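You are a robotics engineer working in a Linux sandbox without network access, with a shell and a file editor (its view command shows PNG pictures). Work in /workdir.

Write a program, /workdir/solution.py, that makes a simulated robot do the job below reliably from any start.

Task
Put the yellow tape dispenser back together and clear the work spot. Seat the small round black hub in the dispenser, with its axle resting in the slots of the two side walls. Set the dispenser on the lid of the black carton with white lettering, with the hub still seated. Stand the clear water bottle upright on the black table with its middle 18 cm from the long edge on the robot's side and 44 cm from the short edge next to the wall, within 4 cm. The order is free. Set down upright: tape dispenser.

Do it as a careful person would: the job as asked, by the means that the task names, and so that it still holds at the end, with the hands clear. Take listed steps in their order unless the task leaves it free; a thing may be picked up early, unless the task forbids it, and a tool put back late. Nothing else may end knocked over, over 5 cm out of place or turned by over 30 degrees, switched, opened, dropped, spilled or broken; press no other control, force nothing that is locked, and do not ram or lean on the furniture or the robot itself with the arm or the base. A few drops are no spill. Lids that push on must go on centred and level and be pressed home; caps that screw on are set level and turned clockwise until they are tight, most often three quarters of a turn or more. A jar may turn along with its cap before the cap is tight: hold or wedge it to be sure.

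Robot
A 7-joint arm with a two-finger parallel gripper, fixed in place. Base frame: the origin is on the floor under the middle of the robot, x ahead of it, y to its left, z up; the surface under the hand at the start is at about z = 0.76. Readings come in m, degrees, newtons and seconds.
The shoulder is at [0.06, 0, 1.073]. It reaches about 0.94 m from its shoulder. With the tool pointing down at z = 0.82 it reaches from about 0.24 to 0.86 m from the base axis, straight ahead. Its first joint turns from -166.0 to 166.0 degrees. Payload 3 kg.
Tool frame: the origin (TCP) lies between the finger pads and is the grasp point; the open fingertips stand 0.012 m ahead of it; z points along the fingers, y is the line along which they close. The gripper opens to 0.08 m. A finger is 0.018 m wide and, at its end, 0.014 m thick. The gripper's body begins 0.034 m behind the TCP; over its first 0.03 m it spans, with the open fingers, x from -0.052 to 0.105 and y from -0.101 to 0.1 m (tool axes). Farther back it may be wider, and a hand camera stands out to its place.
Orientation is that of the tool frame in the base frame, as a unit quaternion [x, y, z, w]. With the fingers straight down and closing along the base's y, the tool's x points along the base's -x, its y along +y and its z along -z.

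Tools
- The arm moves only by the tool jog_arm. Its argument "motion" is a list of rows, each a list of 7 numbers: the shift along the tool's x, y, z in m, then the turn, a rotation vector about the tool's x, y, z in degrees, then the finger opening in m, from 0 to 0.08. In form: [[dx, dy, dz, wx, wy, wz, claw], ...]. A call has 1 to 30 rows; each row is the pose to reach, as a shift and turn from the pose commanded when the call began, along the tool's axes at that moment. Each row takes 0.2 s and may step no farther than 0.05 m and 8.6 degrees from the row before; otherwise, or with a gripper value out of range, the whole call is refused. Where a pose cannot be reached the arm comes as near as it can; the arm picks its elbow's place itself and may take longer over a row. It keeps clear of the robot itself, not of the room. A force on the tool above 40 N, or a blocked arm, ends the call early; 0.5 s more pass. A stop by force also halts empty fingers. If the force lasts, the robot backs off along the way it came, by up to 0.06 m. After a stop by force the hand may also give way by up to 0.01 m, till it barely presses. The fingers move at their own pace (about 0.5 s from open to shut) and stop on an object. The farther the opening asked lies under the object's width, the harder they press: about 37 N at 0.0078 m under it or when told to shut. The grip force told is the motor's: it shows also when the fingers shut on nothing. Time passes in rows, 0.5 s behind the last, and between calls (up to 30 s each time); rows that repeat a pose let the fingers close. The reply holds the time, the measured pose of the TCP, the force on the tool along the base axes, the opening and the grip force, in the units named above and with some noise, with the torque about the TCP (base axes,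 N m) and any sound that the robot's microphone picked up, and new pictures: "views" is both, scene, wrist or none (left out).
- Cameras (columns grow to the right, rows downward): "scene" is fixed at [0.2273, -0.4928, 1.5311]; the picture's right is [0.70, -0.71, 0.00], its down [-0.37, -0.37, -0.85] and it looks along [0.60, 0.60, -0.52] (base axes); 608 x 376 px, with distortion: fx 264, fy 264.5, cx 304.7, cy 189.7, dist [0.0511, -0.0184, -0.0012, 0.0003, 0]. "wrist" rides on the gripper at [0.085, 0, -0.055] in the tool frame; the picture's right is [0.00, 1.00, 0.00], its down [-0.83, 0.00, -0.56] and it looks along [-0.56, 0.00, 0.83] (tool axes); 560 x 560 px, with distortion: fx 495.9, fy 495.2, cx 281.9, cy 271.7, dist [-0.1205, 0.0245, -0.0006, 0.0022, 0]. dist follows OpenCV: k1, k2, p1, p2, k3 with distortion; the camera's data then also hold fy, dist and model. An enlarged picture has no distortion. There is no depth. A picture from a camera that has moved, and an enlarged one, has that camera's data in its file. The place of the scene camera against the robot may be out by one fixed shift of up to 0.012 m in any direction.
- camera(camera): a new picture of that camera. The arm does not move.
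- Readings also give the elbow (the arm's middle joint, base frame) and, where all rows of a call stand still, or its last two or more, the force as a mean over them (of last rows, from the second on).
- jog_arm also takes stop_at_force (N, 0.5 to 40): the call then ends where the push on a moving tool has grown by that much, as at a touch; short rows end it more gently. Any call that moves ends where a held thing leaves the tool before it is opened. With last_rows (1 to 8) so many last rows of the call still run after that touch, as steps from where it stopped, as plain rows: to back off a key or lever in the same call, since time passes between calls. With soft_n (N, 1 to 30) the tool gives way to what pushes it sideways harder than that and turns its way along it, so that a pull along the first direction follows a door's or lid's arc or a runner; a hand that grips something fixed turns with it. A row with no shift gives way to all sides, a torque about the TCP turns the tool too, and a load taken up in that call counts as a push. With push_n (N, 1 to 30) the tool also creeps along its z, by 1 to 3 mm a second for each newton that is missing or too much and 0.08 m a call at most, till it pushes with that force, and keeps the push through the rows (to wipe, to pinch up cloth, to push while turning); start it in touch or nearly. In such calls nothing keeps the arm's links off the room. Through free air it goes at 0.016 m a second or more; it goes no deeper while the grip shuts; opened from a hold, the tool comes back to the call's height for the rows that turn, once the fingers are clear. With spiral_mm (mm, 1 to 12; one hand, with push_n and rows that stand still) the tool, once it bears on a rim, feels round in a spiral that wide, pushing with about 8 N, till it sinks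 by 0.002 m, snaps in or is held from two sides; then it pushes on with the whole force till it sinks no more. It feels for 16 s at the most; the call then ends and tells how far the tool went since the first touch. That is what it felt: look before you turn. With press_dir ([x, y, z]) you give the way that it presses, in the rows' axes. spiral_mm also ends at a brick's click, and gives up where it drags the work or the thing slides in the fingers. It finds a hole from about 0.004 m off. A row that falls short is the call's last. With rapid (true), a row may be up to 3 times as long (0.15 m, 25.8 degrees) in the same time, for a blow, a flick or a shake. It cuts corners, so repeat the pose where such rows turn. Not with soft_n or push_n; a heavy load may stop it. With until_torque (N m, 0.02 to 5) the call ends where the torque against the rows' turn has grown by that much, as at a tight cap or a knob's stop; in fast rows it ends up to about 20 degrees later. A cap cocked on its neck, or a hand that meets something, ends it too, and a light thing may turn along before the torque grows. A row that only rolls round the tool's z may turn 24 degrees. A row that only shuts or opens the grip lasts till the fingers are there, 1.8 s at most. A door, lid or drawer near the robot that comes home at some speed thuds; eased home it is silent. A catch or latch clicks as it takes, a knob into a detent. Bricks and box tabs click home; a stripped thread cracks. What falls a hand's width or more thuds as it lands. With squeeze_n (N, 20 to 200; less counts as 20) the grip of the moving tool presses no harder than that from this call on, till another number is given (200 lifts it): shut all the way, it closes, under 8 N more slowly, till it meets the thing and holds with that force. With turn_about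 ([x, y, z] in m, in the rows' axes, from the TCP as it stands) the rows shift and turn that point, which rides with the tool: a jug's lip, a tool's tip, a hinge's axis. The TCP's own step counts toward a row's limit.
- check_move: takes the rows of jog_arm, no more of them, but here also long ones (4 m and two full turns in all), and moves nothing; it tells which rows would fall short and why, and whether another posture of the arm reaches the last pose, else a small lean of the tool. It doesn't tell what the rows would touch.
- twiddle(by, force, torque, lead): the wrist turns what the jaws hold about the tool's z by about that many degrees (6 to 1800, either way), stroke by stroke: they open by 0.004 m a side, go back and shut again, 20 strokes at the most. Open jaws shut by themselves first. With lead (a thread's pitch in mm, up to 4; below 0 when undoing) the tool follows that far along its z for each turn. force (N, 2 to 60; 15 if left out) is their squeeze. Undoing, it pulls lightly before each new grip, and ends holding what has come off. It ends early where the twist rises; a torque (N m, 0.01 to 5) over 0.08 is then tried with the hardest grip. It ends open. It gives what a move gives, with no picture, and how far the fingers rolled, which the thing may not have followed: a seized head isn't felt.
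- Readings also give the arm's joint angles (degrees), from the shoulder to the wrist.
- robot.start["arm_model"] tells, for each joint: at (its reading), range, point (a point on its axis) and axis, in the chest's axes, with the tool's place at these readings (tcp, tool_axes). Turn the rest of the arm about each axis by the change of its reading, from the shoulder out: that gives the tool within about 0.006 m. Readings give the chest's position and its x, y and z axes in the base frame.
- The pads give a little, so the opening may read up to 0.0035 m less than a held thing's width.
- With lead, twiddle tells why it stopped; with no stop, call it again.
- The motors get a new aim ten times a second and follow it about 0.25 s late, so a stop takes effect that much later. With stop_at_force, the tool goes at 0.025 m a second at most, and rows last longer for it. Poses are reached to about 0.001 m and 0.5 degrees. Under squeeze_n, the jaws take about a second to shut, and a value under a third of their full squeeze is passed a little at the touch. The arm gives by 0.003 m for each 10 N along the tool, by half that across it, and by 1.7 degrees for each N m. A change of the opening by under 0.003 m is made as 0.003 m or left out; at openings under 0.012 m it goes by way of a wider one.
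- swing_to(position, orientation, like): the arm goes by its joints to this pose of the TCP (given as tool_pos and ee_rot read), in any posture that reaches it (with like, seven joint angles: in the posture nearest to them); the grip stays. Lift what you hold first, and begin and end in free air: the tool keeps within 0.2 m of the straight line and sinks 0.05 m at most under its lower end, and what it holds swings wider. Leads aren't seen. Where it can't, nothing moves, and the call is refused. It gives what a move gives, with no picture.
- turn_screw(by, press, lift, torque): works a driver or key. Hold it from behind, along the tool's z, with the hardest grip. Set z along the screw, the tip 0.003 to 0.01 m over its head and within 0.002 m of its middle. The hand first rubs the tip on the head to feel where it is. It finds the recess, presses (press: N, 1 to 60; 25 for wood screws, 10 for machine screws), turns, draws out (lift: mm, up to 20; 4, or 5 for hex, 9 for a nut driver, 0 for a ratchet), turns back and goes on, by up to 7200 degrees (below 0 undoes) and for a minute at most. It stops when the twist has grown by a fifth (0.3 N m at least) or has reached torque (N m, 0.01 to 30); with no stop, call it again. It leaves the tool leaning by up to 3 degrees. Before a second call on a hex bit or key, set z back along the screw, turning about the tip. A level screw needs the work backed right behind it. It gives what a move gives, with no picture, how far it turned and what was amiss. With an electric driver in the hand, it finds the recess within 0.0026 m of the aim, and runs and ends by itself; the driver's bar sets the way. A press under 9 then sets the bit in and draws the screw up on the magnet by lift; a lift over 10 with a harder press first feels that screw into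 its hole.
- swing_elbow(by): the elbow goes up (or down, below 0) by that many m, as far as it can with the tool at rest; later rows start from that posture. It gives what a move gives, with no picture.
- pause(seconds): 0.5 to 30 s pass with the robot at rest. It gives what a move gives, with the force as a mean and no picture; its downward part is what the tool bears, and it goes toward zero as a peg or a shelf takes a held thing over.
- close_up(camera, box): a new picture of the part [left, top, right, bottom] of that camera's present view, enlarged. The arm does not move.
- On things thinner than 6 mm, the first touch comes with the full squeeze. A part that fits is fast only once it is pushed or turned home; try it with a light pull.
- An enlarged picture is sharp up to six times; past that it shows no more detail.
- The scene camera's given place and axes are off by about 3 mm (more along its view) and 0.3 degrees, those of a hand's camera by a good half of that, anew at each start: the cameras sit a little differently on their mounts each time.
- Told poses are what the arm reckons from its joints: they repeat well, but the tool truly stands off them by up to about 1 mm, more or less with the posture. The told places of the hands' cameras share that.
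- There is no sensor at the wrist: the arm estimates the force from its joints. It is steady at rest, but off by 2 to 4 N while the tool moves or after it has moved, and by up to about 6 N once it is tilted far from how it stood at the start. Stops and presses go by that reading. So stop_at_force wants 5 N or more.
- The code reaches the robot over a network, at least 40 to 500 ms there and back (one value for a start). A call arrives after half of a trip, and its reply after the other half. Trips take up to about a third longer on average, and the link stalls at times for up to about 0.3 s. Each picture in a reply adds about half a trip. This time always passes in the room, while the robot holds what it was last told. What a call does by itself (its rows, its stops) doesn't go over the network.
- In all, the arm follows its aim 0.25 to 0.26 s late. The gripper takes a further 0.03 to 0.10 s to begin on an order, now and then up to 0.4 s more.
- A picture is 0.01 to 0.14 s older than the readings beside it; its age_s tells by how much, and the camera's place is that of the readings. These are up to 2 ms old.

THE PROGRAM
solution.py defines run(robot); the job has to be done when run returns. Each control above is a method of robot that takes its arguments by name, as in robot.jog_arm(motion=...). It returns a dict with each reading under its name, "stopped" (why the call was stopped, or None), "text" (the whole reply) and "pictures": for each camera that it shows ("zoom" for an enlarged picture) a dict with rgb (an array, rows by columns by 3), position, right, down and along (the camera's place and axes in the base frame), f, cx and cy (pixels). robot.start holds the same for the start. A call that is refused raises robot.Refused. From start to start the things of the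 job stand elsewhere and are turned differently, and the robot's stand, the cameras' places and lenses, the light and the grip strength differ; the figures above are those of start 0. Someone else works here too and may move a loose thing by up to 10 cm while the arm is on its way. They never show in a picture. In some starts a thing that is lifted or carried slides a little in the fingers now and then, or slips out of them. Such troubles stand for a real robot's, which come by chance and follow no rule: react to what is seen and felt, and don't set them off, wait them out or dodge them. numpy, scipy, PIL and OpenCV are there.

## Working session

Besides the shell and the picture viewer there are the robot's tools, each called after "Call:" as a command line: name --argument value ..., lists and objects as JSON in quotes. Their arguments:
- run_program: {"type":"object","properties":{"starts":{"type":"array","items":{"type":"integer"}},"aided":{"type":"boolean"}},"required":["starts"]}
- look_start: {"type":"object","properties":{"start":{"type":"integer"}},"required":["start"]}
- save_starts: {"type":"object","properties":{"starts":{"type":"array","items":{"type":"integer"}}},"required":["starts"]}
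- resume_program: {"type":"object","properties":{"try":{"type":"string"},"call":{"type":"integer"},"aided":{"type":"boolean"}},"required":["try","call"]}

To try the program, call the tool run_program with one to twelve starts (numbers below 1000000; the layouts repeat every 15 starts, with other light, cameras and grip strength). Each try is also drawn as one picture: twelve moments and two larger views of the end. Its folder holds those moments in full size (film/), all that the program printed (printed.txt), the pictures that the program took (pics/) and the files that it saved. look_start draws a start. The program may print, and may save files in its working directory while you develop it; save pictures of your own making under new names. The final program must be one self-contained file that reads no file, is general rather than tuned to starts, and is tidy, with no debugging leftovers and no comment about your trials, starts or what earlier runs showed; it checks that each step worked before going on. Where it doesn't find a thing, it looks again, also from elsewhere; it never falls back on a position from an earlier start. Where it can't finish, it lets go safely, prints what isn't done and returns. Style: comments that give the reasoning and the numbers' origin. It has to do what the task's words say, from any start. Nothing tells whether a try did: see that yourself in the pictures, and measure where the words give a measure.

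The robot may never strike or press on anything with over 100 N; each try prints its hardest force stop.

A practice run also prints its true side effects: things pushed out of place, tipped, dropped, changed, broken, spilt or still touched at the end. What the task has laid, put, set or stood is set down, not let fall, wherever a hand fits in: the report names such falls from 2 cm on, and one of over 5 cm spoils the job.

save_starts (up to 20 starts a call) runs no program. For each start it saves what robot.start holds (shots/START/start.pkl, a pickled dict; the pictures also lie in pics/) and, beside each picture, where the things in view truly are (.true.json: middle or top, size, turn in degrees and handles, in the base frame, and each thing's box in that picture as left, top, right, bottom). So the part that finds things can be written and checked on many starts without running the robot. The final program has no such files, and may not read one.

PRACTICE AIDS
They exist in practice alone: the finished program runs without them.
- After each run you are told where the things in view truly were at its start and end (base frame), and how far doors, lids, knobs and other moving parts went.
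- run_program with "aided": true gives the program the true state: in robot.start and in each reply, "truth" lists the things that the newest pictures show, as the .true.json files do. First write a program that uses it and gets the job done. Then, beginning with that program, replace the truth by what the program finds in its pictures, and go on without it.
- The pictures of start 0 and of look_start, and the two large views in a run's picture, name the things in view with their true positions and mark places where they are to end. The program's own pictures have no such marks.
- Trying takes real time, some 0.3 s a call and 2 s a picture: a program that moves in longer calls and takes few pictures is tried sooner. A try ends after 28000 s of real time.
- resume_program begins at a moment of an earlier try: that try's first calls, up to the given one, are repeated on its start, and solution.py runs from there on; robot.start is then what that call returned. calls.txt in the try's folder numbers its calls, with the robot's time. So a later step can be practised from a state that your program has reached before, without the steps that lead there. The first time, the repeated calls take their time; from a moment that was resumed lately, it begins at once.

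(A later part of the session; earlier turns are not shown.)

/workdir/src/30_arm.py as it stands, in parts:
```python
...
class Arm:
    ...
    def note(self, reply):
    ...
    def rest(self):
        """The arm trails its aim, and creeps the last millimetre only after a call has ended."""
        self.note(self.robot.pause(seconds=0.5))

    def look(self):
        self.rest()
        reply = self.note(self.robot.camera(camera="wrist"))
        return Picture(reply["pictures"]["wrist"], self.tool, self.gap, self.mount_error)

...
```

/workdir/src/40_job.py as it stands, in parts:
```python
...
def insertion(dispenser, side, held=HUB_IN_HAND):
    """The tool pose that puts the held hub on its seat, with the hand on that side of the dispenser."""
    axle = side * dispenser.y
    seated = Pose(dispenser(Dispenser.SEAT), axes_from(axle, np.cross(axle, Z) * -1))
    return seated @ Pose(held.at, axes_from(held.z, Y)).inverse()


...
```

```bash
                                (2, 1.5, 1.5, 1, 1, 0.6, 0.6), slack(3 * MM, 3 * MM, 0.2, 0.2))
        mount[:3] += first[3:]
        if share < 0.7 or np.linalg.norm(mount[:3]) > 9 * MM:
            raise Setback("the views of the hub don't agree")
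        self.arm.mount_error = self.arm.mount_error + mount
        self.calibrated = True
        self.keep_hub(hub)

    def hub_is_seated(self):
        """Looks at the hub's face over a wall: its circles must lie round the seat."""
        outward = bearing(self.dispenser.at - SHOULDER)
        sides = sorted((self.dispenser.y, -self.dispenser.y), key=lambda side: -side @ heading(outward))
        for side in sides:
            picture = self.arm.view(self.dispenser(Dispenser.SEAT), 0.3, bearing(side + 0.7 * heading(outward)), 50)
            dispenser, share, _ = fit(Dispenser, self.dispenser, [picture], slack(xy=0.01, z=MM, yaw=5), (6, 4, 2, 1))
            if share < 0.5:
                raise Setback("the dispenser is no longer where it was")
            picture.hidden[picture.channel("pure yellow") > 0.3] = 1
            seated = Pose(dispenser(Dispenser.SEAT), axes_from(dispenser.y, Z))
            shifts = MM * grid(*[(-2, -1, 0, 1, 2)] * 3).reshape(-1, 3)
            hub, share = match_hub([picture], [seated], shifts, slack(MM, MM, 1.5, 1.5))
            if share > 0.6 and hub.near(seated, 4 * MM, 5):
                return True
        return False

    # ------------------------------------------------------------ moving the dispenser

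    def approach(self, name, grip, refit, opening=OPEN):
        """Brings the open hand to the grip on a thing, measuring its pose again on the way in.
        grip gives the tool's pose for the thing's, refit the thing's pose in a picture, or None."""
        pose = getattr(self, name)
        self.arm.spread(opening)
        self.arm.travel(backed(grip(pose), 0.09))
        for distance in (0.09, 0.045):
            self.arm.glide(backed(grip(pose), distance))
            pose = refit(self.arm.look(), pose)
            if pose is None:
                raise Setback(f"the {name} is no longer where it was")
        self.arm.settle(backed(grip(pose), 0.04))
        if self.arm.feel(grip(pose), 10) and not self.arm.tool.near(grip(pose), 4 * MM, 3):
            raise Setback(f"the fingers touched something on their way to the {name}")
        return pose

    def refit_dispenser(self, picture, pose):
        found, share, _ = fit(Dispenser, pose, [picture], slack(xy=4 * MM, z=0.3 * MM, yaw=2), (8, 5, 3, 2, 1))
        return found if share > 0.5 and found.near(pose, 0.012, 5) else None

    def plan_carry(self, name, start, goal, grip, balls, height, joints):
        """The first path that the arm can follow with the thing clear of the room, or None."""
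        for path in carry_paths(start, goal, height):
            tools = [pose @ grip for pose in path]
            if self.room.follow(tools, [name], balls_in_hand(grip, balls), joints) < 6:
                return tools

    def set_down(self, tool, force, opening):
        """Lowers what is held until its weight is taken over, lets go and backs away."""
        self.arm.glide(tool.shifted(0.02 * Z))
        self.arm.rest()
        touched = self.arm.feel(tool.shifted(-0.015 * Z), force, 3 * MM)
        if not touched or self.arm.tool.at[2] > tool.at[2] + 0.012:
            raise Setback("the load did not come to rest at the height where it should")
        self.release(opening)

    def release(self, opening):
        self.put_back = None
        self.arm.spread(opening)
        self.arm.glide(backed(self.arm.tool, 0.03), step=0.01)
        self.arm.glide(backed(self.arm.tool, 0.06))

    def insertion_side(self, dispenser):
        """The side from which the hub is best put in, and the cost of that."""
        return min((max(self.room.reach(insertion(dispenser, side).shifted(shift), ["dispenser", "hub"])[1]
                        for shift in (0 * Z, 0.08 * Z, 0.13 * Z + 0.12 * side * dispenser.y)), side)
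                   for side in (1, -1))[::-1]

    def is_workable(self, dispenser):
        """Whether the hub can be put in here with ease, and the whole then be picked up."""
        return (dispenser.at[2] < TABLE_Z + 0.01 and self.insertion_side(dispenser)[1] < 2.5
                and self.room.reach(dispenser @ width_grip(28, 0), ["dispenser"])[1] < 2.5)

    def work_spots(self):
        """Bare places at middle reach for the dispenser, its cutter toward the robot; the best first."""
        spots = []
        for radius, azimuth, yaw in grid(np.arange(0.46, 0.67, 0.04), np.arange(-90, 91, 4), (0, -20, 20)).reshape(-1, 3):
            pose = Pose(np.r_[SHOULDER[:2], TABLE_Z] + radius * heading(azimuth), turn(Z, azimuth + 180 + yaw))
            spine = pose(np.outer((-0.065, -0.02, 0.02, 0.065), X))
            bare = map_coordinates(self.bare, (spine - GROUND[0, 0]).T[:2] / CELL, order=1).min()
            room = self.room.distance(spine + 0.02 * Z, ["dispenser", "table"]).min()
            if self.on_table(spine, 0.08).all() and room > 0.11 and bare > 0.02:
                spots.append((60 * max(0.075 - bare, 0) + 10 * max(0.17 - room, 0) + 8 * abs(radius - 0.56)
                              + abs(yaw) / 60 + np.linalg.norm(pose.at - self.dispenser.at), pose))
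        return [pose for _, pose in sorted(spots, key=lambda pair: pair[0])]

    def grips_for_empty(self):
        """Ways to take the empty dispenser, the easiest first, as (grip, wall side, tipping angle).
        Where it stands too far out for the hand to come down square on it, a slanting pinch on the
        near wall still reaches; the dispenser then tips toward the robot to meet the pads."""
        ways = [(abs(lean) / 60 + abs(roll) / 6, width_grip(lean, roll), 0, 0)
                for lean in (-20, -10, 0, 10, 20, 28) for roll in (-8, -4, 0, 4, 8)]
        ways += [(3 + tip / 15 + abs(lean) / 20, wall_grip(side, lean, camera), side, tip)
                 for side in (1, -1) for tip in (10, 15, 20, 25, 30, 35) for lean in (-12, 0, 12) for camera in (1, -1)]
        costs = [cost + max(self.room.reach(pose, ["dispenser"])[1] for pose in (tool, tool.shifted(0.07 * Z)))
                 for cost, *way in ways for tool in [self.dispenser @ self.entry(*way)]]
        return [ways[k][1:] for k in np.argsort(costs)[:8] if np.isfinite(costs[k])]

    @staticmethod
    def entry(grip, side, tip):
        """The tool in the frame of the standing dispenser as the fingers begin to close. For a pinch it
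        stands outward of the wall, so that the inner finger has room in the well."""
        if not side:
            return grip
        slant = turn(X, -side * tip)
        return Pose(grip.at + MM * np.array([0, -7 * side, 7]) + slant @ (MM * np.array([0, 14 * side, -4])),
                    slant @ grip.axes)

    def bring_to_work_spot(self):
        start = self.dispenser
        height = max(start.at[2] + 0.04, TABLE_Z + 0.07)     # passes over the hub and all flat things
        grips = self.grips_for_empty()
        spots = (spot for spot in self.work_spots()[:60] if self.is_workable(spot))
        for goal, (grip, side, tip) in ((goal, way) for goal in spots for way in grips):
            joints, _ = self.room.reach(start @ self.entry(grip, side, tip), ["dispenser"])
            # Tipped, it can be set upright only once it is nearer.
            upright = start.shifted(-0.15 * bool(side) * heading(bearing(start.at - SHOULDER)))
            path = self.plan_carry("dispenser", upright, goal, grip, DISPENSER_BALLS, height, None if side else joints)
            if path and self.room.reach(goal @ grip, ["dispenser"])[1] < 4 and (not side or self.room.follow(
                    between(start.shifted(0.06 * Z) @ tipped(side, tip) @ grip, path[0], 0.04, 10) + path,
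                    ["dispenser"], joints=joints) < 6):
                break
        else:
            raise Setback("no way is found to bring the dispenser within easy reach")
        opening = 0.045 if side else OPEN
        start = self.approach("dispenser", lambda pose: pose @ self.entry(grip, side, tip), self.refit_dispenser, opening)
        if side:
            poses = [*between(self.arm.tool, start @ tipped(side, tip) @ grip, 4 * MM, 5)]
            self.arm.jog(poses, np.linspace(opening, 0.016, len(poses)), squeeze_n=200)
        self.arm.clasp(200, *((0.010, 0.021) if side else (0.057, 0.070)))
        self.carry_dispenser(grip, path, goal, 0.036 if side else OPEN)

    def carry_dispenser(self, grip, path, goal, opening):
        origin = self.arm.tool
        self.put_back = origin, opening
        self.arm.load = balls_in_hand(grip, DISPENSER_BALLS)
        del self.room.blocks["dispenser"]
        self.arm.glide(origin.shifted(0.05 * Z), step=0.012)
        self.arm.glide(*path)
        self.set_down(goal @ grip, 14, opening)
        self.keep_dispenser(goal)

    def places_on_lid(self):
        """Poses for the dispenser on the lid with the grip that reaches them, the safest first. The
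        carton bridges two pails, so the load stays within 55 mm of its middle across them."""
        outward = bearing(self.lid.at - SHOULDER)
        places = []
        for x, y, yaw in grid(np.arange(-0.09, 0.091, 0.01), np.arange(-0.055, 0.056, 0.011), range(0, 360, 15)).reshape(-1, 3):
            pose = self.lid @ Pose([x, y, 0], turn(Z, yaw))
            margin = margin_on(self.lid, pose)
            if margin > 0.009 and pose.x @ heading(outward) < -0.4:
                for roll in (0, -4, 4, -7, 7):
                    tool = pose @ width_grip(28, roll)
                    if np.linalg.norm(backed(tool, HAND[2]).at + 0.03 * Z - SHOULDER) < LONGEST_SPAN - HAND[0]:
                        places.append((60 * max(0.04 - margin, 0) + 15 * abs(y) + abs(roll) / 10, pose, roll))
        rated = []
        for cost, pose, roll in sorted(places, key=lambda place: place[0]):
            if not rated or cost < min(rated)[0]:
                cost += self.room.reach(pose.shifted(0.03 * Z) @ width_grip(28, roll), ["dispenser"])[1]
                rated.append((cost, len(rated), pose, width_grip(28, roll)))
        return [(pose, grip) for cost, _, pose, grip in sorted(rated)[:10] if np.isfinite(cost)]

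    def bring_to_lid(self):
        self.find_lid()
        start = self.dispenser
        for goal, grip in self.places_on_lid():
            joints, _ = self.room.reach(start @ grip, ["dispenser"])
            path = joints is not None and self.plan_carry(
                "dispenser", start, goal, grip, DISPENSER_BALLS, goal.at[2] + 0.03, None)
            if path and self.room.follow(between(start @ grip, path[0], 0.06, 10) + path, ["dispenser"], joints=joints) < 6:
                break
        else:
            raise Setback("no way is found to bring the dispenser onto the lid")
        self.approach("dispenser", lambda pose: pose @ grip, self.refit_dispenser)
        self.arm.clasp(200, 0.057, 0.070)
        self.carry_dispenser(grip, path, goal, OPEN)

    # ------------------------------------------------------------ the hub

    def take_hub(self):
        hub = self.find_hub()
        grips = [Pose(np.zeros(3), turn(Z, a)) @ HUB_IN_HAND.inverse() for a in range(0, 360, 10)]

        def cost(grip):
            tool = hub @ grip
            # Both fingers clear the table best when they close along a level line.
            return (8 * abs(tool.y[2]) + 3 * tool.z[2] + self.room.reach(tool, ["hub"])[1]
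                    + self.room.reach(backed(tool, 0.09))[1])

        def refit(picture, pose):
            shifts = MM * grid(*[np.arange(-6, 7, 1.5)] * 2, [0]).reshape(-1, 3)
            found, share = match_hub([picture], [pose], shifts, slack(xy=3 * MM, z=MM, tilt=2))
            return found if share > 0.65 else None

        grip = min(grips, key=cost)
        if not np.isfinite(cost(grip)):
            raise Setback("the hand has no room to take the hub")
        self.approach("hub", lambda pose: pose @ grip, refit)
        self.arm.clasp(25, 0.070, 0.0775)
        self.put_back = self.arm.tool, OPEN
        self.arm.load = HUB_BALL
        del self.room.blocks["hub"]
        self.arm.glide(self.arm.tool.shifted(0.08 * Z), step=0.015)

    def hub_in_hand(self, picture):
        """The hub's pose in the tool's frame. Between flat pads it can slide, and turn about their normal."""
        guesses = [picture.tool @ Pose(HUB_IN_HAND.at, turn(Y, a) @ HUB_IN_HAND.axes) for a in range(-20, 21, 5)]
        shifts = MM * grid(np.arange(-12, 13, 1.5), [0], np.arange(-12, 13, 1.5)).reshape(-1, 3)
        hub, share = match_hub([picture], guesses, shifts @ picture.tool.axes.T, slack(5 * MM, 5 * MM, 4, 4))
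        if share < 0.65:
            raise Setback("the hub is not seen in the fingers as it should be")
        return picture.tool.inverse() @ hub

    def aim_at_slots(self, side):
        """Measures the dispenser and the held hub in the posture of the insertion itself, so that
        the errors of arm and camera drop out. Gives the tool's pose with the hub on its seat."""
        pictures = []
        for shift in (0.13 * Z + 0.12 * side * self.dispenser.y, 0.085 * Z):
            tool = insertion(self.dispenser, side).shifted(shift)
            self.arm.glide(tool) if self.arm.tool.near(tool, 0.2, 15) else self.arm.travel(tool)
            picture = self.arm.look()
            held = self.hub_in_hand(picture)
            picture.paint(picture.hidden, (picture.tool @ held)(Hub.BODY))
            pictures.append(picture)
            if not self.keep_dispenser(self.refit_dispenser(picture, self.dispenser)):
                raise Setback("the dispenser is no longer where it was")
        dispenser, _, _ = fit(Dispenser, self.dispenser, pictures, slack(xy=3 * MM, z=MM, yaw=1), (2, 1, 1))
        return insertion(dispenser, side, held)

    def seat_hub(self):
        self.take_hub()
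        side, _ = self.insertion_side(self.dispenser)
        self.hub_tried = True
        for spread in (1.5 * MM, 3 * MM):
            seated = self.aim_at_slots(side)
            # Where it stops tells what is off: the drum meets a wall's top 49 mm over the seat, the
            # axle 14 mm over it. The next try is then a little across or along the dispenser.
            across, along = [0, spread, -spread], [0, 1.5 * spread, -1.5 * spread]
            height = 0.056
            while across and along:
                aim = seated.shifted(across[0] * self.dispenser.y + along[0] * self.dispenser.x)
                self.arm.settle(aim.shifted(height * Z))
                self.arm.feel(aim.shifted(-4 * MM * Z), 8, 2.5 * MM)
                stop = self.arm.tool.at[2] - seated.at[2]
                if stop < 5 * MM:
                    self.release(OPEN)
                    return
                (across if stop > 0.018 else along).pop(0)
                height = stop + 6 * MM
                self.arm.glide(aim.shifted(height * Z), step=0.01)
            self.arm.glide(seated.shifted(0.085 * Z), step=0.015)
        raise Setback("the hub does not go down into the slots")

    # ------------------------------------------------------------ the bottle

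    def find_bottle(self):
        """The middle of the standing bottle's cap, from two close views."""
        def spot(pictures):
            return next(iter(spot_caps(pictures, TABLE_Z + CAP_HEIGHT)), None)

        for _ in range(2):
            rough = self.search("the bottle", spot) if self.bottle is None else self.bottle
            self.keep_bottle(rough)
            outward = bearing(rough - SHOULDER)
            first = self.arm.view(rough, 0.33, outward, 25)
            rough, self.bottle = spot([first]), None
            if rough is not None:
                cap = triangulate_cap([first, self.arm.view(self.keep_bottle(rough), 0.24, outward + 35, 50)], rough)
                if cap is not None and abs(cap[2] - TABLE_Z - CAP_HEIGHT) < 8 * MM:
                    return self.keep_bottle(cap)
        raise Setback("the bottle is not recognised")

    def stand_bottle(self):
        """Carries it by the cap, which is stiff, and from which it hangs upright by itself."""
        foot = self.bottle * [1, 1, 0] + TABLE_Z * Z
        grips = [Pose((CAP_HEIGHT - 2 * MM) * Z, turn(Y, lean) @ axes_from(-Z, X)) for lean in (-35, -20, -10, 0, 10, 20, 35)]

        def ranked(at, grip):
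            poses = [Pose(at, turn(Z, yaw)) for yaw in range(0, 360, 15)]
            costs = [max(self.room.reach(tool, ["bottle"])[1] for tool in (pose @ grip, backed(pose @ grip, 0.09)))
                     for pose in poses]
            return [(costs[k], poses[k]) for k in np.argsort(costs)[:5] if np.isfinite(costs[k])]

        plans = [(a + b + angle(start.x, goal.x) / 200 + angle(grip.z, -Z) / 60, start, goal, grip) for grip in grips
                 for goals in [ranked(self.bottle_goal, grip)] for a, start in ranked(foot, grip) for b, goal in goals]
        for _, start, goal, grip in sorted(plans, key=lambda plan: plan[0])[:25]:
            joints, _ = self.room.reach(start @ grip, ["bottle"])
            path = self.plan_carry("bottle", start, goal, grip, BOTTLE_BALLS, TABLE_Z + 0.035, joints)
            if path:
                break
        else:
            raise Setback("no way is found to carry the bottle")

        def refit(picture, cap):
            return next((seen for seen in spot_caps([picture], cap[2]) if np.linalg.norm(seen - cap) < 0.012), None)

        self.approach("bottle", lambda cap: start.shifted((cap - foot) * [1, 1, 0]) @ grip, refit)
        self.arm.clasp(20, 0.026, 0.035)
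        self.put_back = self.arm.tool, OPEN
        self.arm.load = balls_in_hand(grip, BOTTLE_BALLS)
        del self.room.blocks["bottle"]
        self.arm.glide(self.arm.tool.shifted(0.035 * Z), step=0.012)
        self.arm.glide(*path)
        self.set_down(goal @ grip, 6, OPEN)
        self.keep_bottle(self.bottle_goal + CAP_HEIGHT * Z)

    # ------------------------------------------------------------ the whole

    def next_step(self):
        """Looks how things stand and does the next thing that is missing; True once nothing is.
        The bottle comes last, since the elbow passes low over its goal on the way to the carton."""
        if self.lid is None or self.bottle_goal is None:
            self.survey()
        if not self.calibrated:
            self.calibrate()
        if "dispenser" not in self.done:
            dispenser = self.find_dispenser()
            if not (self.hub_tried and self.hub_is_seated()):
                self.hub_tried = False
                self.seat_hub() if self.is_workable(dispenser) else self.bring_to_work_spot()
            elif dispenser.at[2] < TABLE_Z + 0.01 or margin_on(self.lid, dispenser) < 0:
                self.bring_to_lid()
            else:
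                self.done.add("dispenser")
        elif np.linalg.norm((self.find_bottle() - self.bottle_goal)[:2]) > 0.02:
            self.stand_bottle()
        else:
            return True
        return False

    def recover(self):
        """Frees the hand: what it holds goes back to where it was taken from."""
        if self.arm.load_width and self.put_back:
            origin, opening = self.put_back
            top = max(self.arm.tool.at[2], origin.at[2]) + 0.03
            self.arm.glide(*(pose.shifted((top - pose.at[2]) * Z) for pose in (self.arm.tool, origin)))
            self.set_down(origin, 10, opening)
        else:
            self.release(max(self.arm.opening, 0.04))

    def run(self):
        for _ in range(25):
            try:
                if self.next_step():
                    return
            except Setback as setback:
                print("Setback:", setback)
                self.recover()


def run(robot):
    Job(robot).run()
E
cat > dev/debug.py <<'E'

# ======== dev only ========
import time as _t, traceback as _tb
np.set_printoptions(suppress=True,linewidth=200)
_TRUTH={}; _CLK=[0]; _N=[0]
def _s(x):
    if isinstance(x,Pose): return f'{(x.at*1000).round(1)} az{bearing(x.x):.1f} zt{angle(x.z,Z):.1f}@{bearing(x.z):.0f}'
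    if isinstance(x,np.ndarray): return str((x*1000).round(1))
    if isinstance(x,float): return f'{x:.3f}'
    if isinstance(x,tuple): return '('+', '.join(_s(y) for y in x)+')'
    return str(x)[:40]
_LOG=open('log.txt','w')
def _p(*a): print(f'[{_CLK[0]:6.1f} #{_N[0]}]',*a,file=_LOG,flush=True)
_note=Arm.note
def note(self,reply):
    _CLK[0]=reply.get('clock',0); _N[0]+=reply is not self.robot.start
    for t in reply.get('truth') or []: _TRUTH[t['name']]=t
    if reply.get('stopped'): _p('   stopped:',reply['stopped'][:110],reply['ft_force'],reply['finger_gap'])
    if reply.get('sound'): _p('   sound:',reply['sound'])
    return _note(self,reply)
Arm.note=note
def _wrap(cls,name,truth=None,enter=False):
    f=getattr(cls,name)
    def g(self,*a,**k):
        if enter: _p('>',name)
        r=f(self,*a,**k); t=_TRUTH.get(truth); arm=self if cls is Arm else self.arm
        _p(' ',name,_s(r),(f"| true {t.get('centre',t.get('top'))} {t.get('yaw')} {t.get('tilt')}" if t else ''),(f'| q{arm.joints.round().astype(int)} gap {arm.gap} F{arm.force} z {arm.tool.at[2]:.4f}' if cls is Arm else ''))
        return r
    setattr(cls,name,g)
for n,t in dict(find_lid='carton top',find_dispenser='tape dispenser',find_hub='tape hub',find_bottle='water bottle',hub_is_seated='tape hub',hub_in_hand=None,aim_at_slots='tape dispenser',refit_dispenser=None,approach=None).items(): _wrap(Job,n,t)
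for n in ('survey','calibrate','bring_to_work_spot','bring_to_lid','seat_hub','stand_bottle','recover'): _wrap(Job,n,None,True)
for n in ('feel','clasp'): _wrap(Arm,n)
_fit=fit
def fit(model,guess,pictures,loose,reaches,*a):
    r=_fit(model,guess,pictures,loose,reaches,*a); _SH.append(round(float(r[1]),2)); return r
_SH=[]
_p0=_p
def _p(*a):
    if _SH: a=a+(f'shares{_SH[-6:]}',); _SH.clear()
    _p0(*a)
_si=Setback.__init__
def _init(self,*a): _p('!! SETBACK',*a); _si(self,*a)
Setback.__init__=_init
_run=Job.run
def _jobrun(self):
    try: _run(self)
    except BaseException: _p(_tb.format_exc()); raise
    finally: _p('end mount',(self.arm.mount_error[:3]*1e3).round(2),np.degrees(self.arm.mount_error[3:]).round(2),'goal',self.bottle_goal)
Job.run=_jobrun
E
cat > dev/build.sh <<'E'
#!/bin/bash
cd /workdir; cat src/*.py > solution.py; [ "$1" = final ] || cat dev/debug.py >> solution.py; python3 -m py_compile solution.py && wc -l solution.py
E
chmod +x dev/build.sh; dev/build.sh
cat > dev/t5.py <<'E'
from lib import *
np.set_printoptions(suppress=True,linewidth=200,precision=3)
print(HUB_IN_HAND.z, HUB_IN_HAND.x)
d=Pose([0.58,-0.27,0.76],turn(Z,160))
for side in (1,-1):
    t=insertion(d,side); print(side,d.local(t.at),t.z@d.axes,t.x@d.axes)
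print(width_grip(28,0).z,width_grip(28,0).x)
print(view_of(np.array([.6,0,.76]),0,34.33,.3).axes)
print(tipped(1,25)(np.array([0,.022,.072])), Job.entry(wall_grip(1,0,1),1,25).z)
E
python3 dev/t5.py
```

```text
1455 solution.py
[ 0.848  0.    -0.53 ] [0. 1. 0.]
1 [-0.033  0.003  0.067] [-0.    -0.53   0.848] [0.    0.848 0.53 ]
-1 [-0.033 -0.003  0.067] [0.    0.53  0.848] [-0.    -0.848  0.53 ]
[-0.469  0.    -0.883] [-0.883  0.     0.469]
[[-1.  0.  0.]
 [ 0.  1.  0.]
 [-0.  0. -1.]]
[0.    0.054 0.073] [ 0.    -0.423 -0.906]
```

```bash
cd /workdir && sed -i 's/np.cross(axle, Z) \* -1/np.cross(axle, Z)/' src/40_job.py && dev/build.sh && wc -l src/* && python3 dev/t5.py | sed -n 2,3p
```

```text
1455 solution.py
   87 src/10_geom.py
  484 src/20_vision.py
  271 src/30_arm.py
  564 src/40_job.py
 1406 total
1 [-0.033  0.003  0.078] [-0.    -0.53  -0.848] [ 0.     0.848 -0.53 ]
-1 [-0.033 -0.003  0.078] [ 0.     0.53  -0.848] [-0.    -0.848 -0.53 ]
```

Call:
run_program --starts '[30]' --aided true

```text
start 30: the program crashed; ended at 4 s after 3 calls; force stops 0; side effects: none; picture: runs/014_start30/film.png
truly, at the start (base frame, m): tape hub middle [0.565, -0.065, 0.781], turned 120.0 degrees; dispenser hub seat top [0.79, -0.127, 0.796], turned 171.0 degrees; tape dispenser middle [0.795, -0.094, 0.811], turned 171.0 degrees; carton top top [0.719, 0.548, 1.034], turned 90.0 degrees; water bottle middle [0.722, 0.361, 0.878], turned 38.0 degrees; black work table top [0.61, -0.187, 0.76], turned 90.0 degrees
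truly, at the end (base frame, m): tape hub middle [0.565, -0.065, 0.781], turned 120.0 degrees; tape dispenser middle [0.795, -0.094, 0.811], turned 171.0 degrees; carton top top [0.719, 0.548, 1.034], turned 90.0 degrees; water bottle middle [0.722, 0.361, 0.878], turned 38.0 degrees; black work table top [0.61, -0.187, 0.76], turned 90.0 degrees
Traceback (most recent call last):
  File "solution.py", line 1406, in run
    Job(robot).run()
    ~~~~~~~~~~~~~~^^
  File "solution.py", line 1452, in _jobrun
    try: _run(self)
         ~~~~^^^^^^
  File "solution.py", line 1398, in run
    if self.next_step():
       ~~~~~~~~~~~~~~^^
  File "solution.py", line 1367, in next_step
    self.survey()
    ~~~~~~~~~~~^^
  File "solution.py", line 1432, in g
    r=f(self,*a,**k); t=_TRUTH.get(truth); arm=self if cls is Arm else self.arm
  File "solution.py", line 946, in survey
    self.sweep(22, turned=turned)
    ~~~~~~~~~~^^^^^^^^^^^^^^^^^^^
  File "solution.py", line 928, in sweep
    pictures.append(self.arm.look())
                    ~~~~~~~~~~~~~^^
  File "solution.py", line 738, in look
    reply = self.note(self.robot.camera(camera="wrist"))
  File "solution.py", line 1426, in note
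    return _note(self,reply)
  File "solution.py", line 724, in note
    self.tool = Pose(reply["tool_pos"], Rotation.from_quat(reply["ee_rot"]).as_matrix())
                     ~~~~~^^^^^^^^^^^^
KeyError: 'tool_pos'
```

```bash
cd /workdir && python3 - <<'E'
s=open('src/30_arm.py').read()
s=s.replace('''        self.rest()
        reply = self.note(self.robot.camera(camera="wrist"))
''','''        """A picture at rest, with the readings of the same moment."""
        reply = self.note(self.robot.jog_arm(motion=[[0, 0, 0, 0, 0, 0, float(self.opening)]], views="wrist"))
''')
open('src/30_arm.py','w').write(s)
E
dev/build.sh
```

```text
1455 solution.py
```

Call:
run_program --starts '[30]' --aided true

```text
start 30: the program ran to its end; ended at 619 s after 404 calls; force stops 0; side effects: none; picture: runs/015_start30/film.png
truly, at the start (base frame, m): tape hub middle [0.565, -0.065, 0.781], turned 120.0 degrees; dispenser hub seat top [0.79, -0.127, 0.796], turned 171.0 degrees; tape dispenser middle [0.795, -0.094, 0.811], turned 171.0 degrees; carton top top [0.719, 0.548, 1.034], turned 90.0 degrees; water bottle middle [0.722, 0.361, 0.878], turned 38.0 degrees; black work table top [0.61, -0.187, 0.76], turned 90.0 degrees
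truly, at the end (base frame, m): tape hub middle [0.727, 0.564, 1.107], turned 45.0 degrees; tape dispenser middle [0.703, 0.542, 1.085], turned -45.0 degrees; water bottle middle [0.398, 0.202, 0.878], turned 55.0 degrees; black work table top [0.61, -0.187, 0.76], turned 90.0 degrees; bottle cap middle [0.398, 0.202, 0.991], turned 55.0 degrees; bucket lid middle [0.406, 0.453, 1.038], turned 90.0 degrees
truly, parts that move: carton lid turns from 0 (shut) to 115 (open) degrees: -0 at the start, -0 to -0 on the way, -0 at the end
Setback: the bottle is no longer where it was
Setback: the bottle is no longer where it was
Setback: the bottle is no longer where it was
Setback: the bottle is no longer where it was
Setback: the bottle is no longer where it was
Setback: the bottle is no longer where it was
Setback: the bottle is no longer where it was
Setback: the bottle is no longer where it was
Setback: the bottle is no longer where it was
Setback: what was held has slipped out of the fingers
Setback: the bottle is no longer where it was
Setback: the bottle is not recognised
Setback: the bottle is not recognised
Setback: the bottle is not recognised
Setback: the bottle is not recognised
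Setback: the bottle is not recognised
Setback: the bottle is not recognised
Setback: the bottle is not recognised
Setback: the bottle is not recognised
Setback: the bottle is not recognised
Setback: the bottle is not recognised
```

```bash
cd /workdir && cut -c1-230 $(ls -d runs/* | tail -1)/log.txt | head -120
```

```text
[   0.0 #0] > survey
[  28.8 #20]   find_lid [ 717.5  545.7 1034.8] az-0.0 zt0.0@137 | true [0.719, 0.548, 1.034] 90.0 None  shares[0.98, 0.09, 0.98, 0.12, 0.52, 0.9]
[  28.8 #20]   survey None  
[  28.8 #20] > calibrate
[  35.1 #23]   find_hub [564.6 -65.1 781.2] az-0.6 zt12.6@31 | true [0.565, -0.065, 0.781] 120.0 13  shares[0.92, 0.92, 0.92]
[  49.8 #31]   calibrate None   shares[0.93, 0.99, 0.92, 0.92, 0.92, 0.95]
[  57.2 #34]   find_dispenser [795.2 -93.2 760. ] az80.9 zt0.0@-119 | true [0.795, -0.094, 0.811] 171.0 0  shares[0.95, 0.95, 0.29, 0.5, 0.32]
[  57.2 #34] > seat_hub
[  60.1 #36]   find_hub [565.4 -64.  781.2] az-0.6 zt13.1@28 | true [0.565, -0.065, 0.781] 120.0 13  shares[0.95, 0.95, 0.93]
[  74.1 #46]   feel False  | q[-28  30  10 129  73  45  39] gap 0.08 F[-0.7 -1.1  0.9] z 0.7859 shares[0.97, 0.95]
[  74.1 #46]   approach [565.7 -64.7 781.5] az-0.6 zt12.7@30  
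[  77.3 #48]   clasp None  | q[-28  30  10 129  73  45  39] gap 0.074 F[-0.7 -1.1  0.9] z 0.7858
[  83.8 #51]   hub_in_hand [-1.7 -0.5  6.2] az90.0 zt119.7@0   shares[0.94, 0.93, 0.84]
[  83.8 #51]   refit_dispenser [794.8 -93.4 759.9] az81.0 zt0.0@-102   shares[0.91]
[  86.8 #53]   hub_in_hand [-1.7 -0.4  6.4] az89.8 zt119.8@-0   shares[0.98, 0.97, 0.89]
[  86.8 #53]   refit_dispenser [795.  -93.6 759.9] az80.9 zt0.0@-106   shares[1.0]
[  86.8 #53]   aim_at_slots [ 785.  -125.3  837.2] az170.7 zt150.2@-9 | true [0.795, -0.094, 0.811] 171.0 0  shares[0.93]
[  99.9 #61]    stopped: stopped in row 24: the force on the tool changed by as much as was asked; the commanded pose now lies on the r [1.3, -2.6, -0.5] 0.074
[ 101.1 #62]   feel True  | q[-10  43   0 104   2   3  -3] gap 0.074 F[ 2.8 -2.3  1.1] z 0.8406
[ 105.3 #65]   seat_hub None  
[ 109.5 #68]   find_dispenser [794.1 -93.2 760.1] az80.1 zt0.0@-117 | true [0.794, -0.094, 0.811] 170.0 0  shares[0.13, 0.88, 0.11, 0.17, 0.88]
[ 112.4 #70]   hub_is_seated True | true [0.788, -0.126, 0.833] -100.0 90  shares[0.82, 1.0]
[ 112.4 #70] > bring_to_lid
[ 116.8 #73]   find_lid [ 718.1  547.4 1033.2] az0.1 zt0.0@98 | true [0.719, 0.548, 1.034] 90.0 None  shares[0.43, 0.91]
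[ 125.3 #78]   refit_dispenser [794.7 -92.7 760.8] az80.3 zt0.0@-20   shares[0.98]
[ 127.4 #80]   refit_dispenser [ 793.6 -100.4  760.6] az80.2 zt0.0@45   shares[1.0]
[ 138.6 #89]   feel False  | q[  5  56 -10  71 -22  60 -69] gap 0.08 F[-1.2  0.   0.2] z 0.8237
[ 138.6 #89]   approach [ 793.6 -100.4  760.6] az80.2 zt0.0@45  
[ 141.8 #91]   clasp None  | q[  5  56 -10  71 -22  60 -69] gap 0.064 F[-1.8  0.1  2.2] z 0.8239
[ 158.6 #97]    stopped: stopped in row 10: the force on the tool changed by as much as was asked; the commanded pose now lies on the r [1.6, 2.6, -5.7] 0.0636
[ 159.7 #98]   feel True  | q[  23   48   30   56  -23   52 -176] gap 0.0636 F[ 1.1  2.1 -6.8] z 1.1002
[ 163.9 #101]   bring_to_lid None  
[ 170.9 #104]   find_dispenser [ 701.6  541.6 1033.7] az-134.8 zt0.0@106 | true [0.703, 0.542, 1.085] -45.0 0  shares[0.89, 0.45, 0.18]
[ 174.0 #106]   hub_is_seated True | true [0.727, 0.564, 1.107] 45.0 90  shares[0.83, 0.69]
[ 179.8 #110]   find_bottle [721.8 361.4 990.7] | true [0.722, 0.361, 0.878] 38.0 0 
[ 179.8 #110] > stand_bottle
[ 187.9 #116] !! SETBACK the bottle is no longer where it was
[ 187.9 #116] > recover
[ 192.1 #119]   recover None  
[ 199.2 #123]   find_bottle [721.7 361.2 991.2] | true [0.722, 0.361, 0.878] 38.0 0 
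[ 199.2 #123] > stand_bottle
[ 207.3 #129] !! SETBACK the bottle is no longer where it was
[ 207.3 #129] > recover
[ 211.2 #132]   recover None  
[ 218.2 #136]   find_bottle [721.5 361.3 990.9] | true [0.722, 0.361, 0.878] 38.0 0 
[ 218.2 #136] > stand_bottle
[ 226.4 #142] !! SETBACK the bottle is no longer where it was
[ 226.4 #142] > recover
[ 230.5 #145]   recover None  
[ 237.5 #149]   find_bottle [721.5 361.  991.3] | true [0.722, 0.361, 0.878] 38.0 0 
[ 237.5 #149] > stand_bottle
[ 245.7 #155] !! SETBACK the bottle is no longer where it was
[ 245.7 #155] > recover
[ 249.8 #158]   recover None  
[ 256.8 #162]   find_bottle [721.6 361.3 990.8] | true [0.722, 0.361, 0.878] 38.0 0 
[ 256.8 #162] > stand_bottle
[ 265.0 #168] !! SETBACK the bottle is no longer where it was
[ 265.0 #168] > recover
[ 269.3 #171]   recover None  
[ 276.3 #175]   find_bottle [721.7 361.4 990.8] | true [0.722, 0.361, 0.878] 38.0 0 
[ 276.3 #175] > stand_bottle
[ 284.4 #181] !! SETBACK the bottle is no longer where it was
[ 284.4 #181] > recover
[ 288.6 #184]   recover None  
[ 295.5 #188]   find_bottle [721.6 361.4 990.9] | true [0.722, 0.361, 0.878] 38.0 0 
[ 295.5 #188] > stand_bottle
[ 303.6 #194] !! SETBACK the bottle is no longer where it was
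[ 303.6 #194] > recover
[ 307.9 #197]   recover None  
[ 314.9 #201]   find_bottle [721.5 361.2 991. ] | true [0.722, 0.361, 0.878] 38.0 0 
[ 314.9 #201] > stand_bottle
[ 323.1 #207] !! SETBACK the bottle is no longer where it was
[ 323.1 #207] > recover
[ 327.1 #210]   recover None  
[ 334.1 #214]   find_bottle [721.3 360.9 991.6] | true [0.722, 0.361, 0.878] 38.0 0 
[ 334.1 #214] > stand_bottle
[ 342.2 #220] !! SETBACK the bottle is no longer where it was
[ 342.2 #220] > recover
[ 346.2 #223]   recover None  
[ 353.2 #227]   find_bottle [722.  361.8 990.4] | true [0.722, 0.361, 0.878] 38.0 0 
[ 353.2 #227] > stand_bottle
[ 375.5 #243]   feel False  | q[18 35  7 86 38 50 90] gap 0.0796 F[ 0.6 -0.9  1.1] z 0.9893
[ 375.5 #243]   approach [721.8 360.2 990.4]  
[ 380.0 #245]   clasp None  | q[18 35  7 86 38 50 90] gap 0.0304 F[ 0.7 -0.8  1.2] z 0.9893
[ 381.8 #247]    stopped: stopped in row 1: the held thing left the tool; the commanded pose is now the measured one [0.0, -0.5, 0.3] 0.0052
[ 381.8 #247] !! SETBACK what was held has slipped out of the fingers
[ 381.8 #247] > recover
[ 385.8 #250]   recover None  
[ 392.7 #254]   find_bottle [723.  361.2 990.6] | true [0.723, 0.361, 0.878] 40.0 0 
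[ 392.7 #254] > stand_bottle
[ 401.2 #260] !! SETBACK the bottle is no longer where it was
[ 401.2 #260] > recover
[ 405.4 #263]   recover None  
[ 412.5 #267]   find_bottle [723.5 361.6 989.8] | true [0.723, 0.361, 0.878] 40.0 0 
[ 412.5 #267] > stand_bottle
[ 434.7 #283]   feel False  | q[18 36  6 85 38 51 90] gap 0.08 F[ 0.3 -1.2  1.9] z 0.9888
[ 434.7 #283]   approach [723.2 360.  989.8]  
[ 439.0 #285]   clasp None  | q[18 36  6 85 38 51 90] gap 0.0304 F[ 0.3 -1.2  2. ] z 0.9888
[ 450.0 #290]    stopped: stopped in row 9: the force on the tool changed by as much as was asked; the commanded pose now lies on the ro [0.1, -0.4, 0.0] 0.0304
[ 451.1 #291]   feel True  | q[ 14 -19   5 154  48  53  62] gap 0.0304 F[ 0.1 -0.4 -0.2] z 0.9889
[ 455.6 #294]   stand_bottle None  
[ 468.2 #302] !! SETBACK the bottle is not recognised
[ 468.2 #302] > recover
[ 472.1 #305]   recover None  
[ 484.2 #313] !! SETBACK the bottle is not recognised
[ 484.2 #313] > recover
[ 488.1 #316]   recover None  
[ 500.3 #324] !! SETBACK the bottle is not recognised
[ 500.3 #324] > recover
[ 504.2 #327]   recover None  
[ 516.5 #335] !! SETBACK the bottle is not recognised
[ 516.5 #335] > recover
[ 520.7 #338]   recover None  
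[ 533.0 #346] !! SETBACK the bottle is not recognised
[ 533.0 #346] > recover
[ 537.1 #349]   recover None  
[ 549.4 #357] !! SETBACK the bottle is not recognised
[ 549.4 #357] > recover
[ 553.6 #360]   recover None  
[ 565.8 #368] !! SETBACK the bottle is not recognised
```

```bash
cd /workdir && ls -R src dev | head -60 && wc -l src/* && cat src/10_geom.py && cat dev/build.sh && cat dev/debug.py
```

```text
dev:
base.py
build.sh
debug.py
ex1.py
ex2.py
fithub.py
fitmodel.py
geo.py
hull.py
kin.py
lib.py
mont.py
pk.py
t.py
t2.py
t3.py
t4.py
t5.py

src:
10_geom.py
20_vision.py
30_arm.py
40_job.py
   87 src/10_geom.py
  484 src/20_vision.py
  271 src/30_arm.py
  564 src/40_job.py
 1406 total
import cv2
import numpy as np
from scipy.ndimage import map_coordinates
from scipy.spatial.transform import Rotation

MM = 0.001
X, Y, Z = np.eye(3)
TABLE_Z = 0.76          # height of the surface, as given with the robot
TABLE_WIDTH = 0.77      # measured, as are the sizes of the things below
BOTTLE_GOAL = (0.18, 0.44)  # from the near long edge and from the short edge at the wall


class Setback(Exception):
    """A step did not work; the job looks at the scene anew and goes on from what it finds."""


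# ---------------------------------------------------------------- geometry

def unit(v):
    return v / (np.linalg.norm(v, axis=-1, keepdims=True) + 1e-12)


def turn(axis, degrees):
    return Rotation.from_rotvec(unit(np.asarray(axis, float)) * np.radians(degrees)).as_matrix()


def heading(degrees):
    return turn(Z, degrees)[:, 0]


def bearing(v):
    return np.degrees(np.arctan2(v[1], v[0]))


def angle(a, b):
    return np.degrees(np.arccos(np.clip(unit(a) @ unit(b), -1, 1)))


def axes_from(z, x):
    """Right-handed axes with this z, and with x as near to the given one as it can be."""
    z = unit(z)
    x = unit(x - (x @ z) * z)
    return np.c_[x, np.cross(z, x), z]


def grid(*ranges):
    return np.stack(np.meshgrid(*ranges, indexing="ij"), -1).astype(float)


def ring(count):
    a = np.linspace(0, 2 * np.pi, count, endpoint=False)
    return np.c_[np.cos(a), np.sin(a), 0 * a]


class Pose:
    """A frame. Called with points in its own axes, it gives them in the outer ones."""

    def __init__(self, at, axes=np.eye(3)):
        self.at, self.axes = np.array(at, float), axes
        self.x, self.y, self.z = axes.T

    def __call__(self, points):
        return np.asarray(points) @ self.axes.T + self.at

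    def __matmul__(self, inner):
        return Pose(self(inner.at), self.axes @ inner.axes)

    def local(self, points):
        return (points - self.at) @ self.axes

    def inverse(self):
        return Pose(-self.at @ self.axes, self.axes.T)

    def shifted(self, shift):
        return Pose(self.at + shift, self.axes)

    def twisted(self, twist):
        """Shifted by twist[:3], and turned about its own origin by the vector twist[3:]."""
        return Pose(self.at + twist[:3], Rotation.from_rotvec(twist[3:]).as_matrix() @ self.axes)

    def twist_to(self, other):
        return np.r_[other.at - self.at, Rotation.from_matrix(other.axes @ self.axes.T).as_rotvec()]

    def near(self, other, metres, degrees):
        twist = self.twist_to(other)
        return np.linalg.norm(twist[:3]) < metres and np.degrees(np.linalg.norm(twist[3:])) < degrees

#!/bin/bash
cd /workdir; cat src/*.py > solution.py; [ "$1" = final ] || cat dev/debug.py >> solution.py; python3 -m py_compile solution.py && wc -l solution.py

# ======== dev only ========
import time as _t, traceback as _tb
np.set_printoptions(suppress=True,linewidth=200)
_TRUTH={}; _CLK=[0]; _N=[0]
def _s(x):
    if isinstance(x,Pose): return f'{(x.at*1000).round(1)} az{bearing(x.x):.1f} zt{angle(x.z,Z):.1f}@{bearing(x.z):.0f}'
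    if isinstance(x,np.ndarray): return str((x*1000).round(1))
    if isinstance(x,float): return f'{x:.3f}'
    if isinstance(x,tuple): return '('+', '.join(_s(y) for y in x)+')'
    return str(x)[:40]
_LOG=open('log.txt','w')
def _p(*a): print(f'[{_CLK[0]:6.1f} #{_N[0]}]',*a,file=_LOG,flush=True)
_note=Arm.note
def note(self,reply):
    _CLK[0]=reply.get('clock',0); _N[0]+=reply is not self.robot.start
    for t in reply.get('truth') or []: _TRUTH[t['name']]=t
    if reply.get('stopped'): _p('   stopped:',reply['stopped'][:110],reply['ft_force'],reply['finger_gap'])
    if reply.get('sound'): _p('   sound:',reply['sound'])
    return _note(self,reply)
Arm.note=note
def _wrap(cls,name,truth=None,enter=False):
    f=getattr(cls,name)
    def g(self,*a,**k):
        if enter: _p('>',name)
        r=f(self,*a,**k); t=_TRUTH.get(truth); arm=self if cls is Arm else self.arm
        _p(' ',name,_s(r),(f"| true {t.get('centre',t.get('top'))} {t.get('yaw')} {t.get('tilt')}" if t else ''),(f'| q{arm.joints.round().astype(int)} gap {arm.gap} F{arm.force} z {arm.tool.at[2]:.4f}' if cls is Arm else ''))
        return r
    setattr(cls,name,g)
for n,t in dict(find_lid='carton top',find_dispenser='tape dispenser',find_hub='tape hub',find_bottle='water bottle',hub_is_seated='tape hub',hub_in_hand=None,aim_at_slots='tape dispenser',refit_dispenser=None,approach=None).items(): _wrap(Job,n,t)
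for n in ('survey','calibrate','bring_to_work_spot','bring_to_lid','seat_hub','stand_bottle','recover'): _wrap(Job,n,None,True)
for n in ('feel','clasp'): _wrap(Arm,n)
_fit=fit
def fit(model,guess,pictures,loose,reaches,*a):
    r=_fit(model,guess,pictures,loose,reaches,*a); _SH.append(round(float(r[1]),2)); return r
_SH=[]
_p0=_p
def _p(*a):
    if _SH: a=a+(f'shares{_SH[-6:]}',); _SH.clear()
    _p0(*a)
_si=Setback.__init__
def _init(self,*a): _p('!! SETBACK',*a); _si(self,*a)
Setback.__init__=_init
_run=Job.run
def _jobrun(self):
    try: _run(self)
    except BaseException: _p(_tb.format_exc()); raise
    finally: _p('end mount',(self.arm.mount_error[:3]*1e3).round(2),np.degrees(self.arm.mount_error[3:]).round(2),'goal',self.bottle_goal)
Job.run=_jobrun
```

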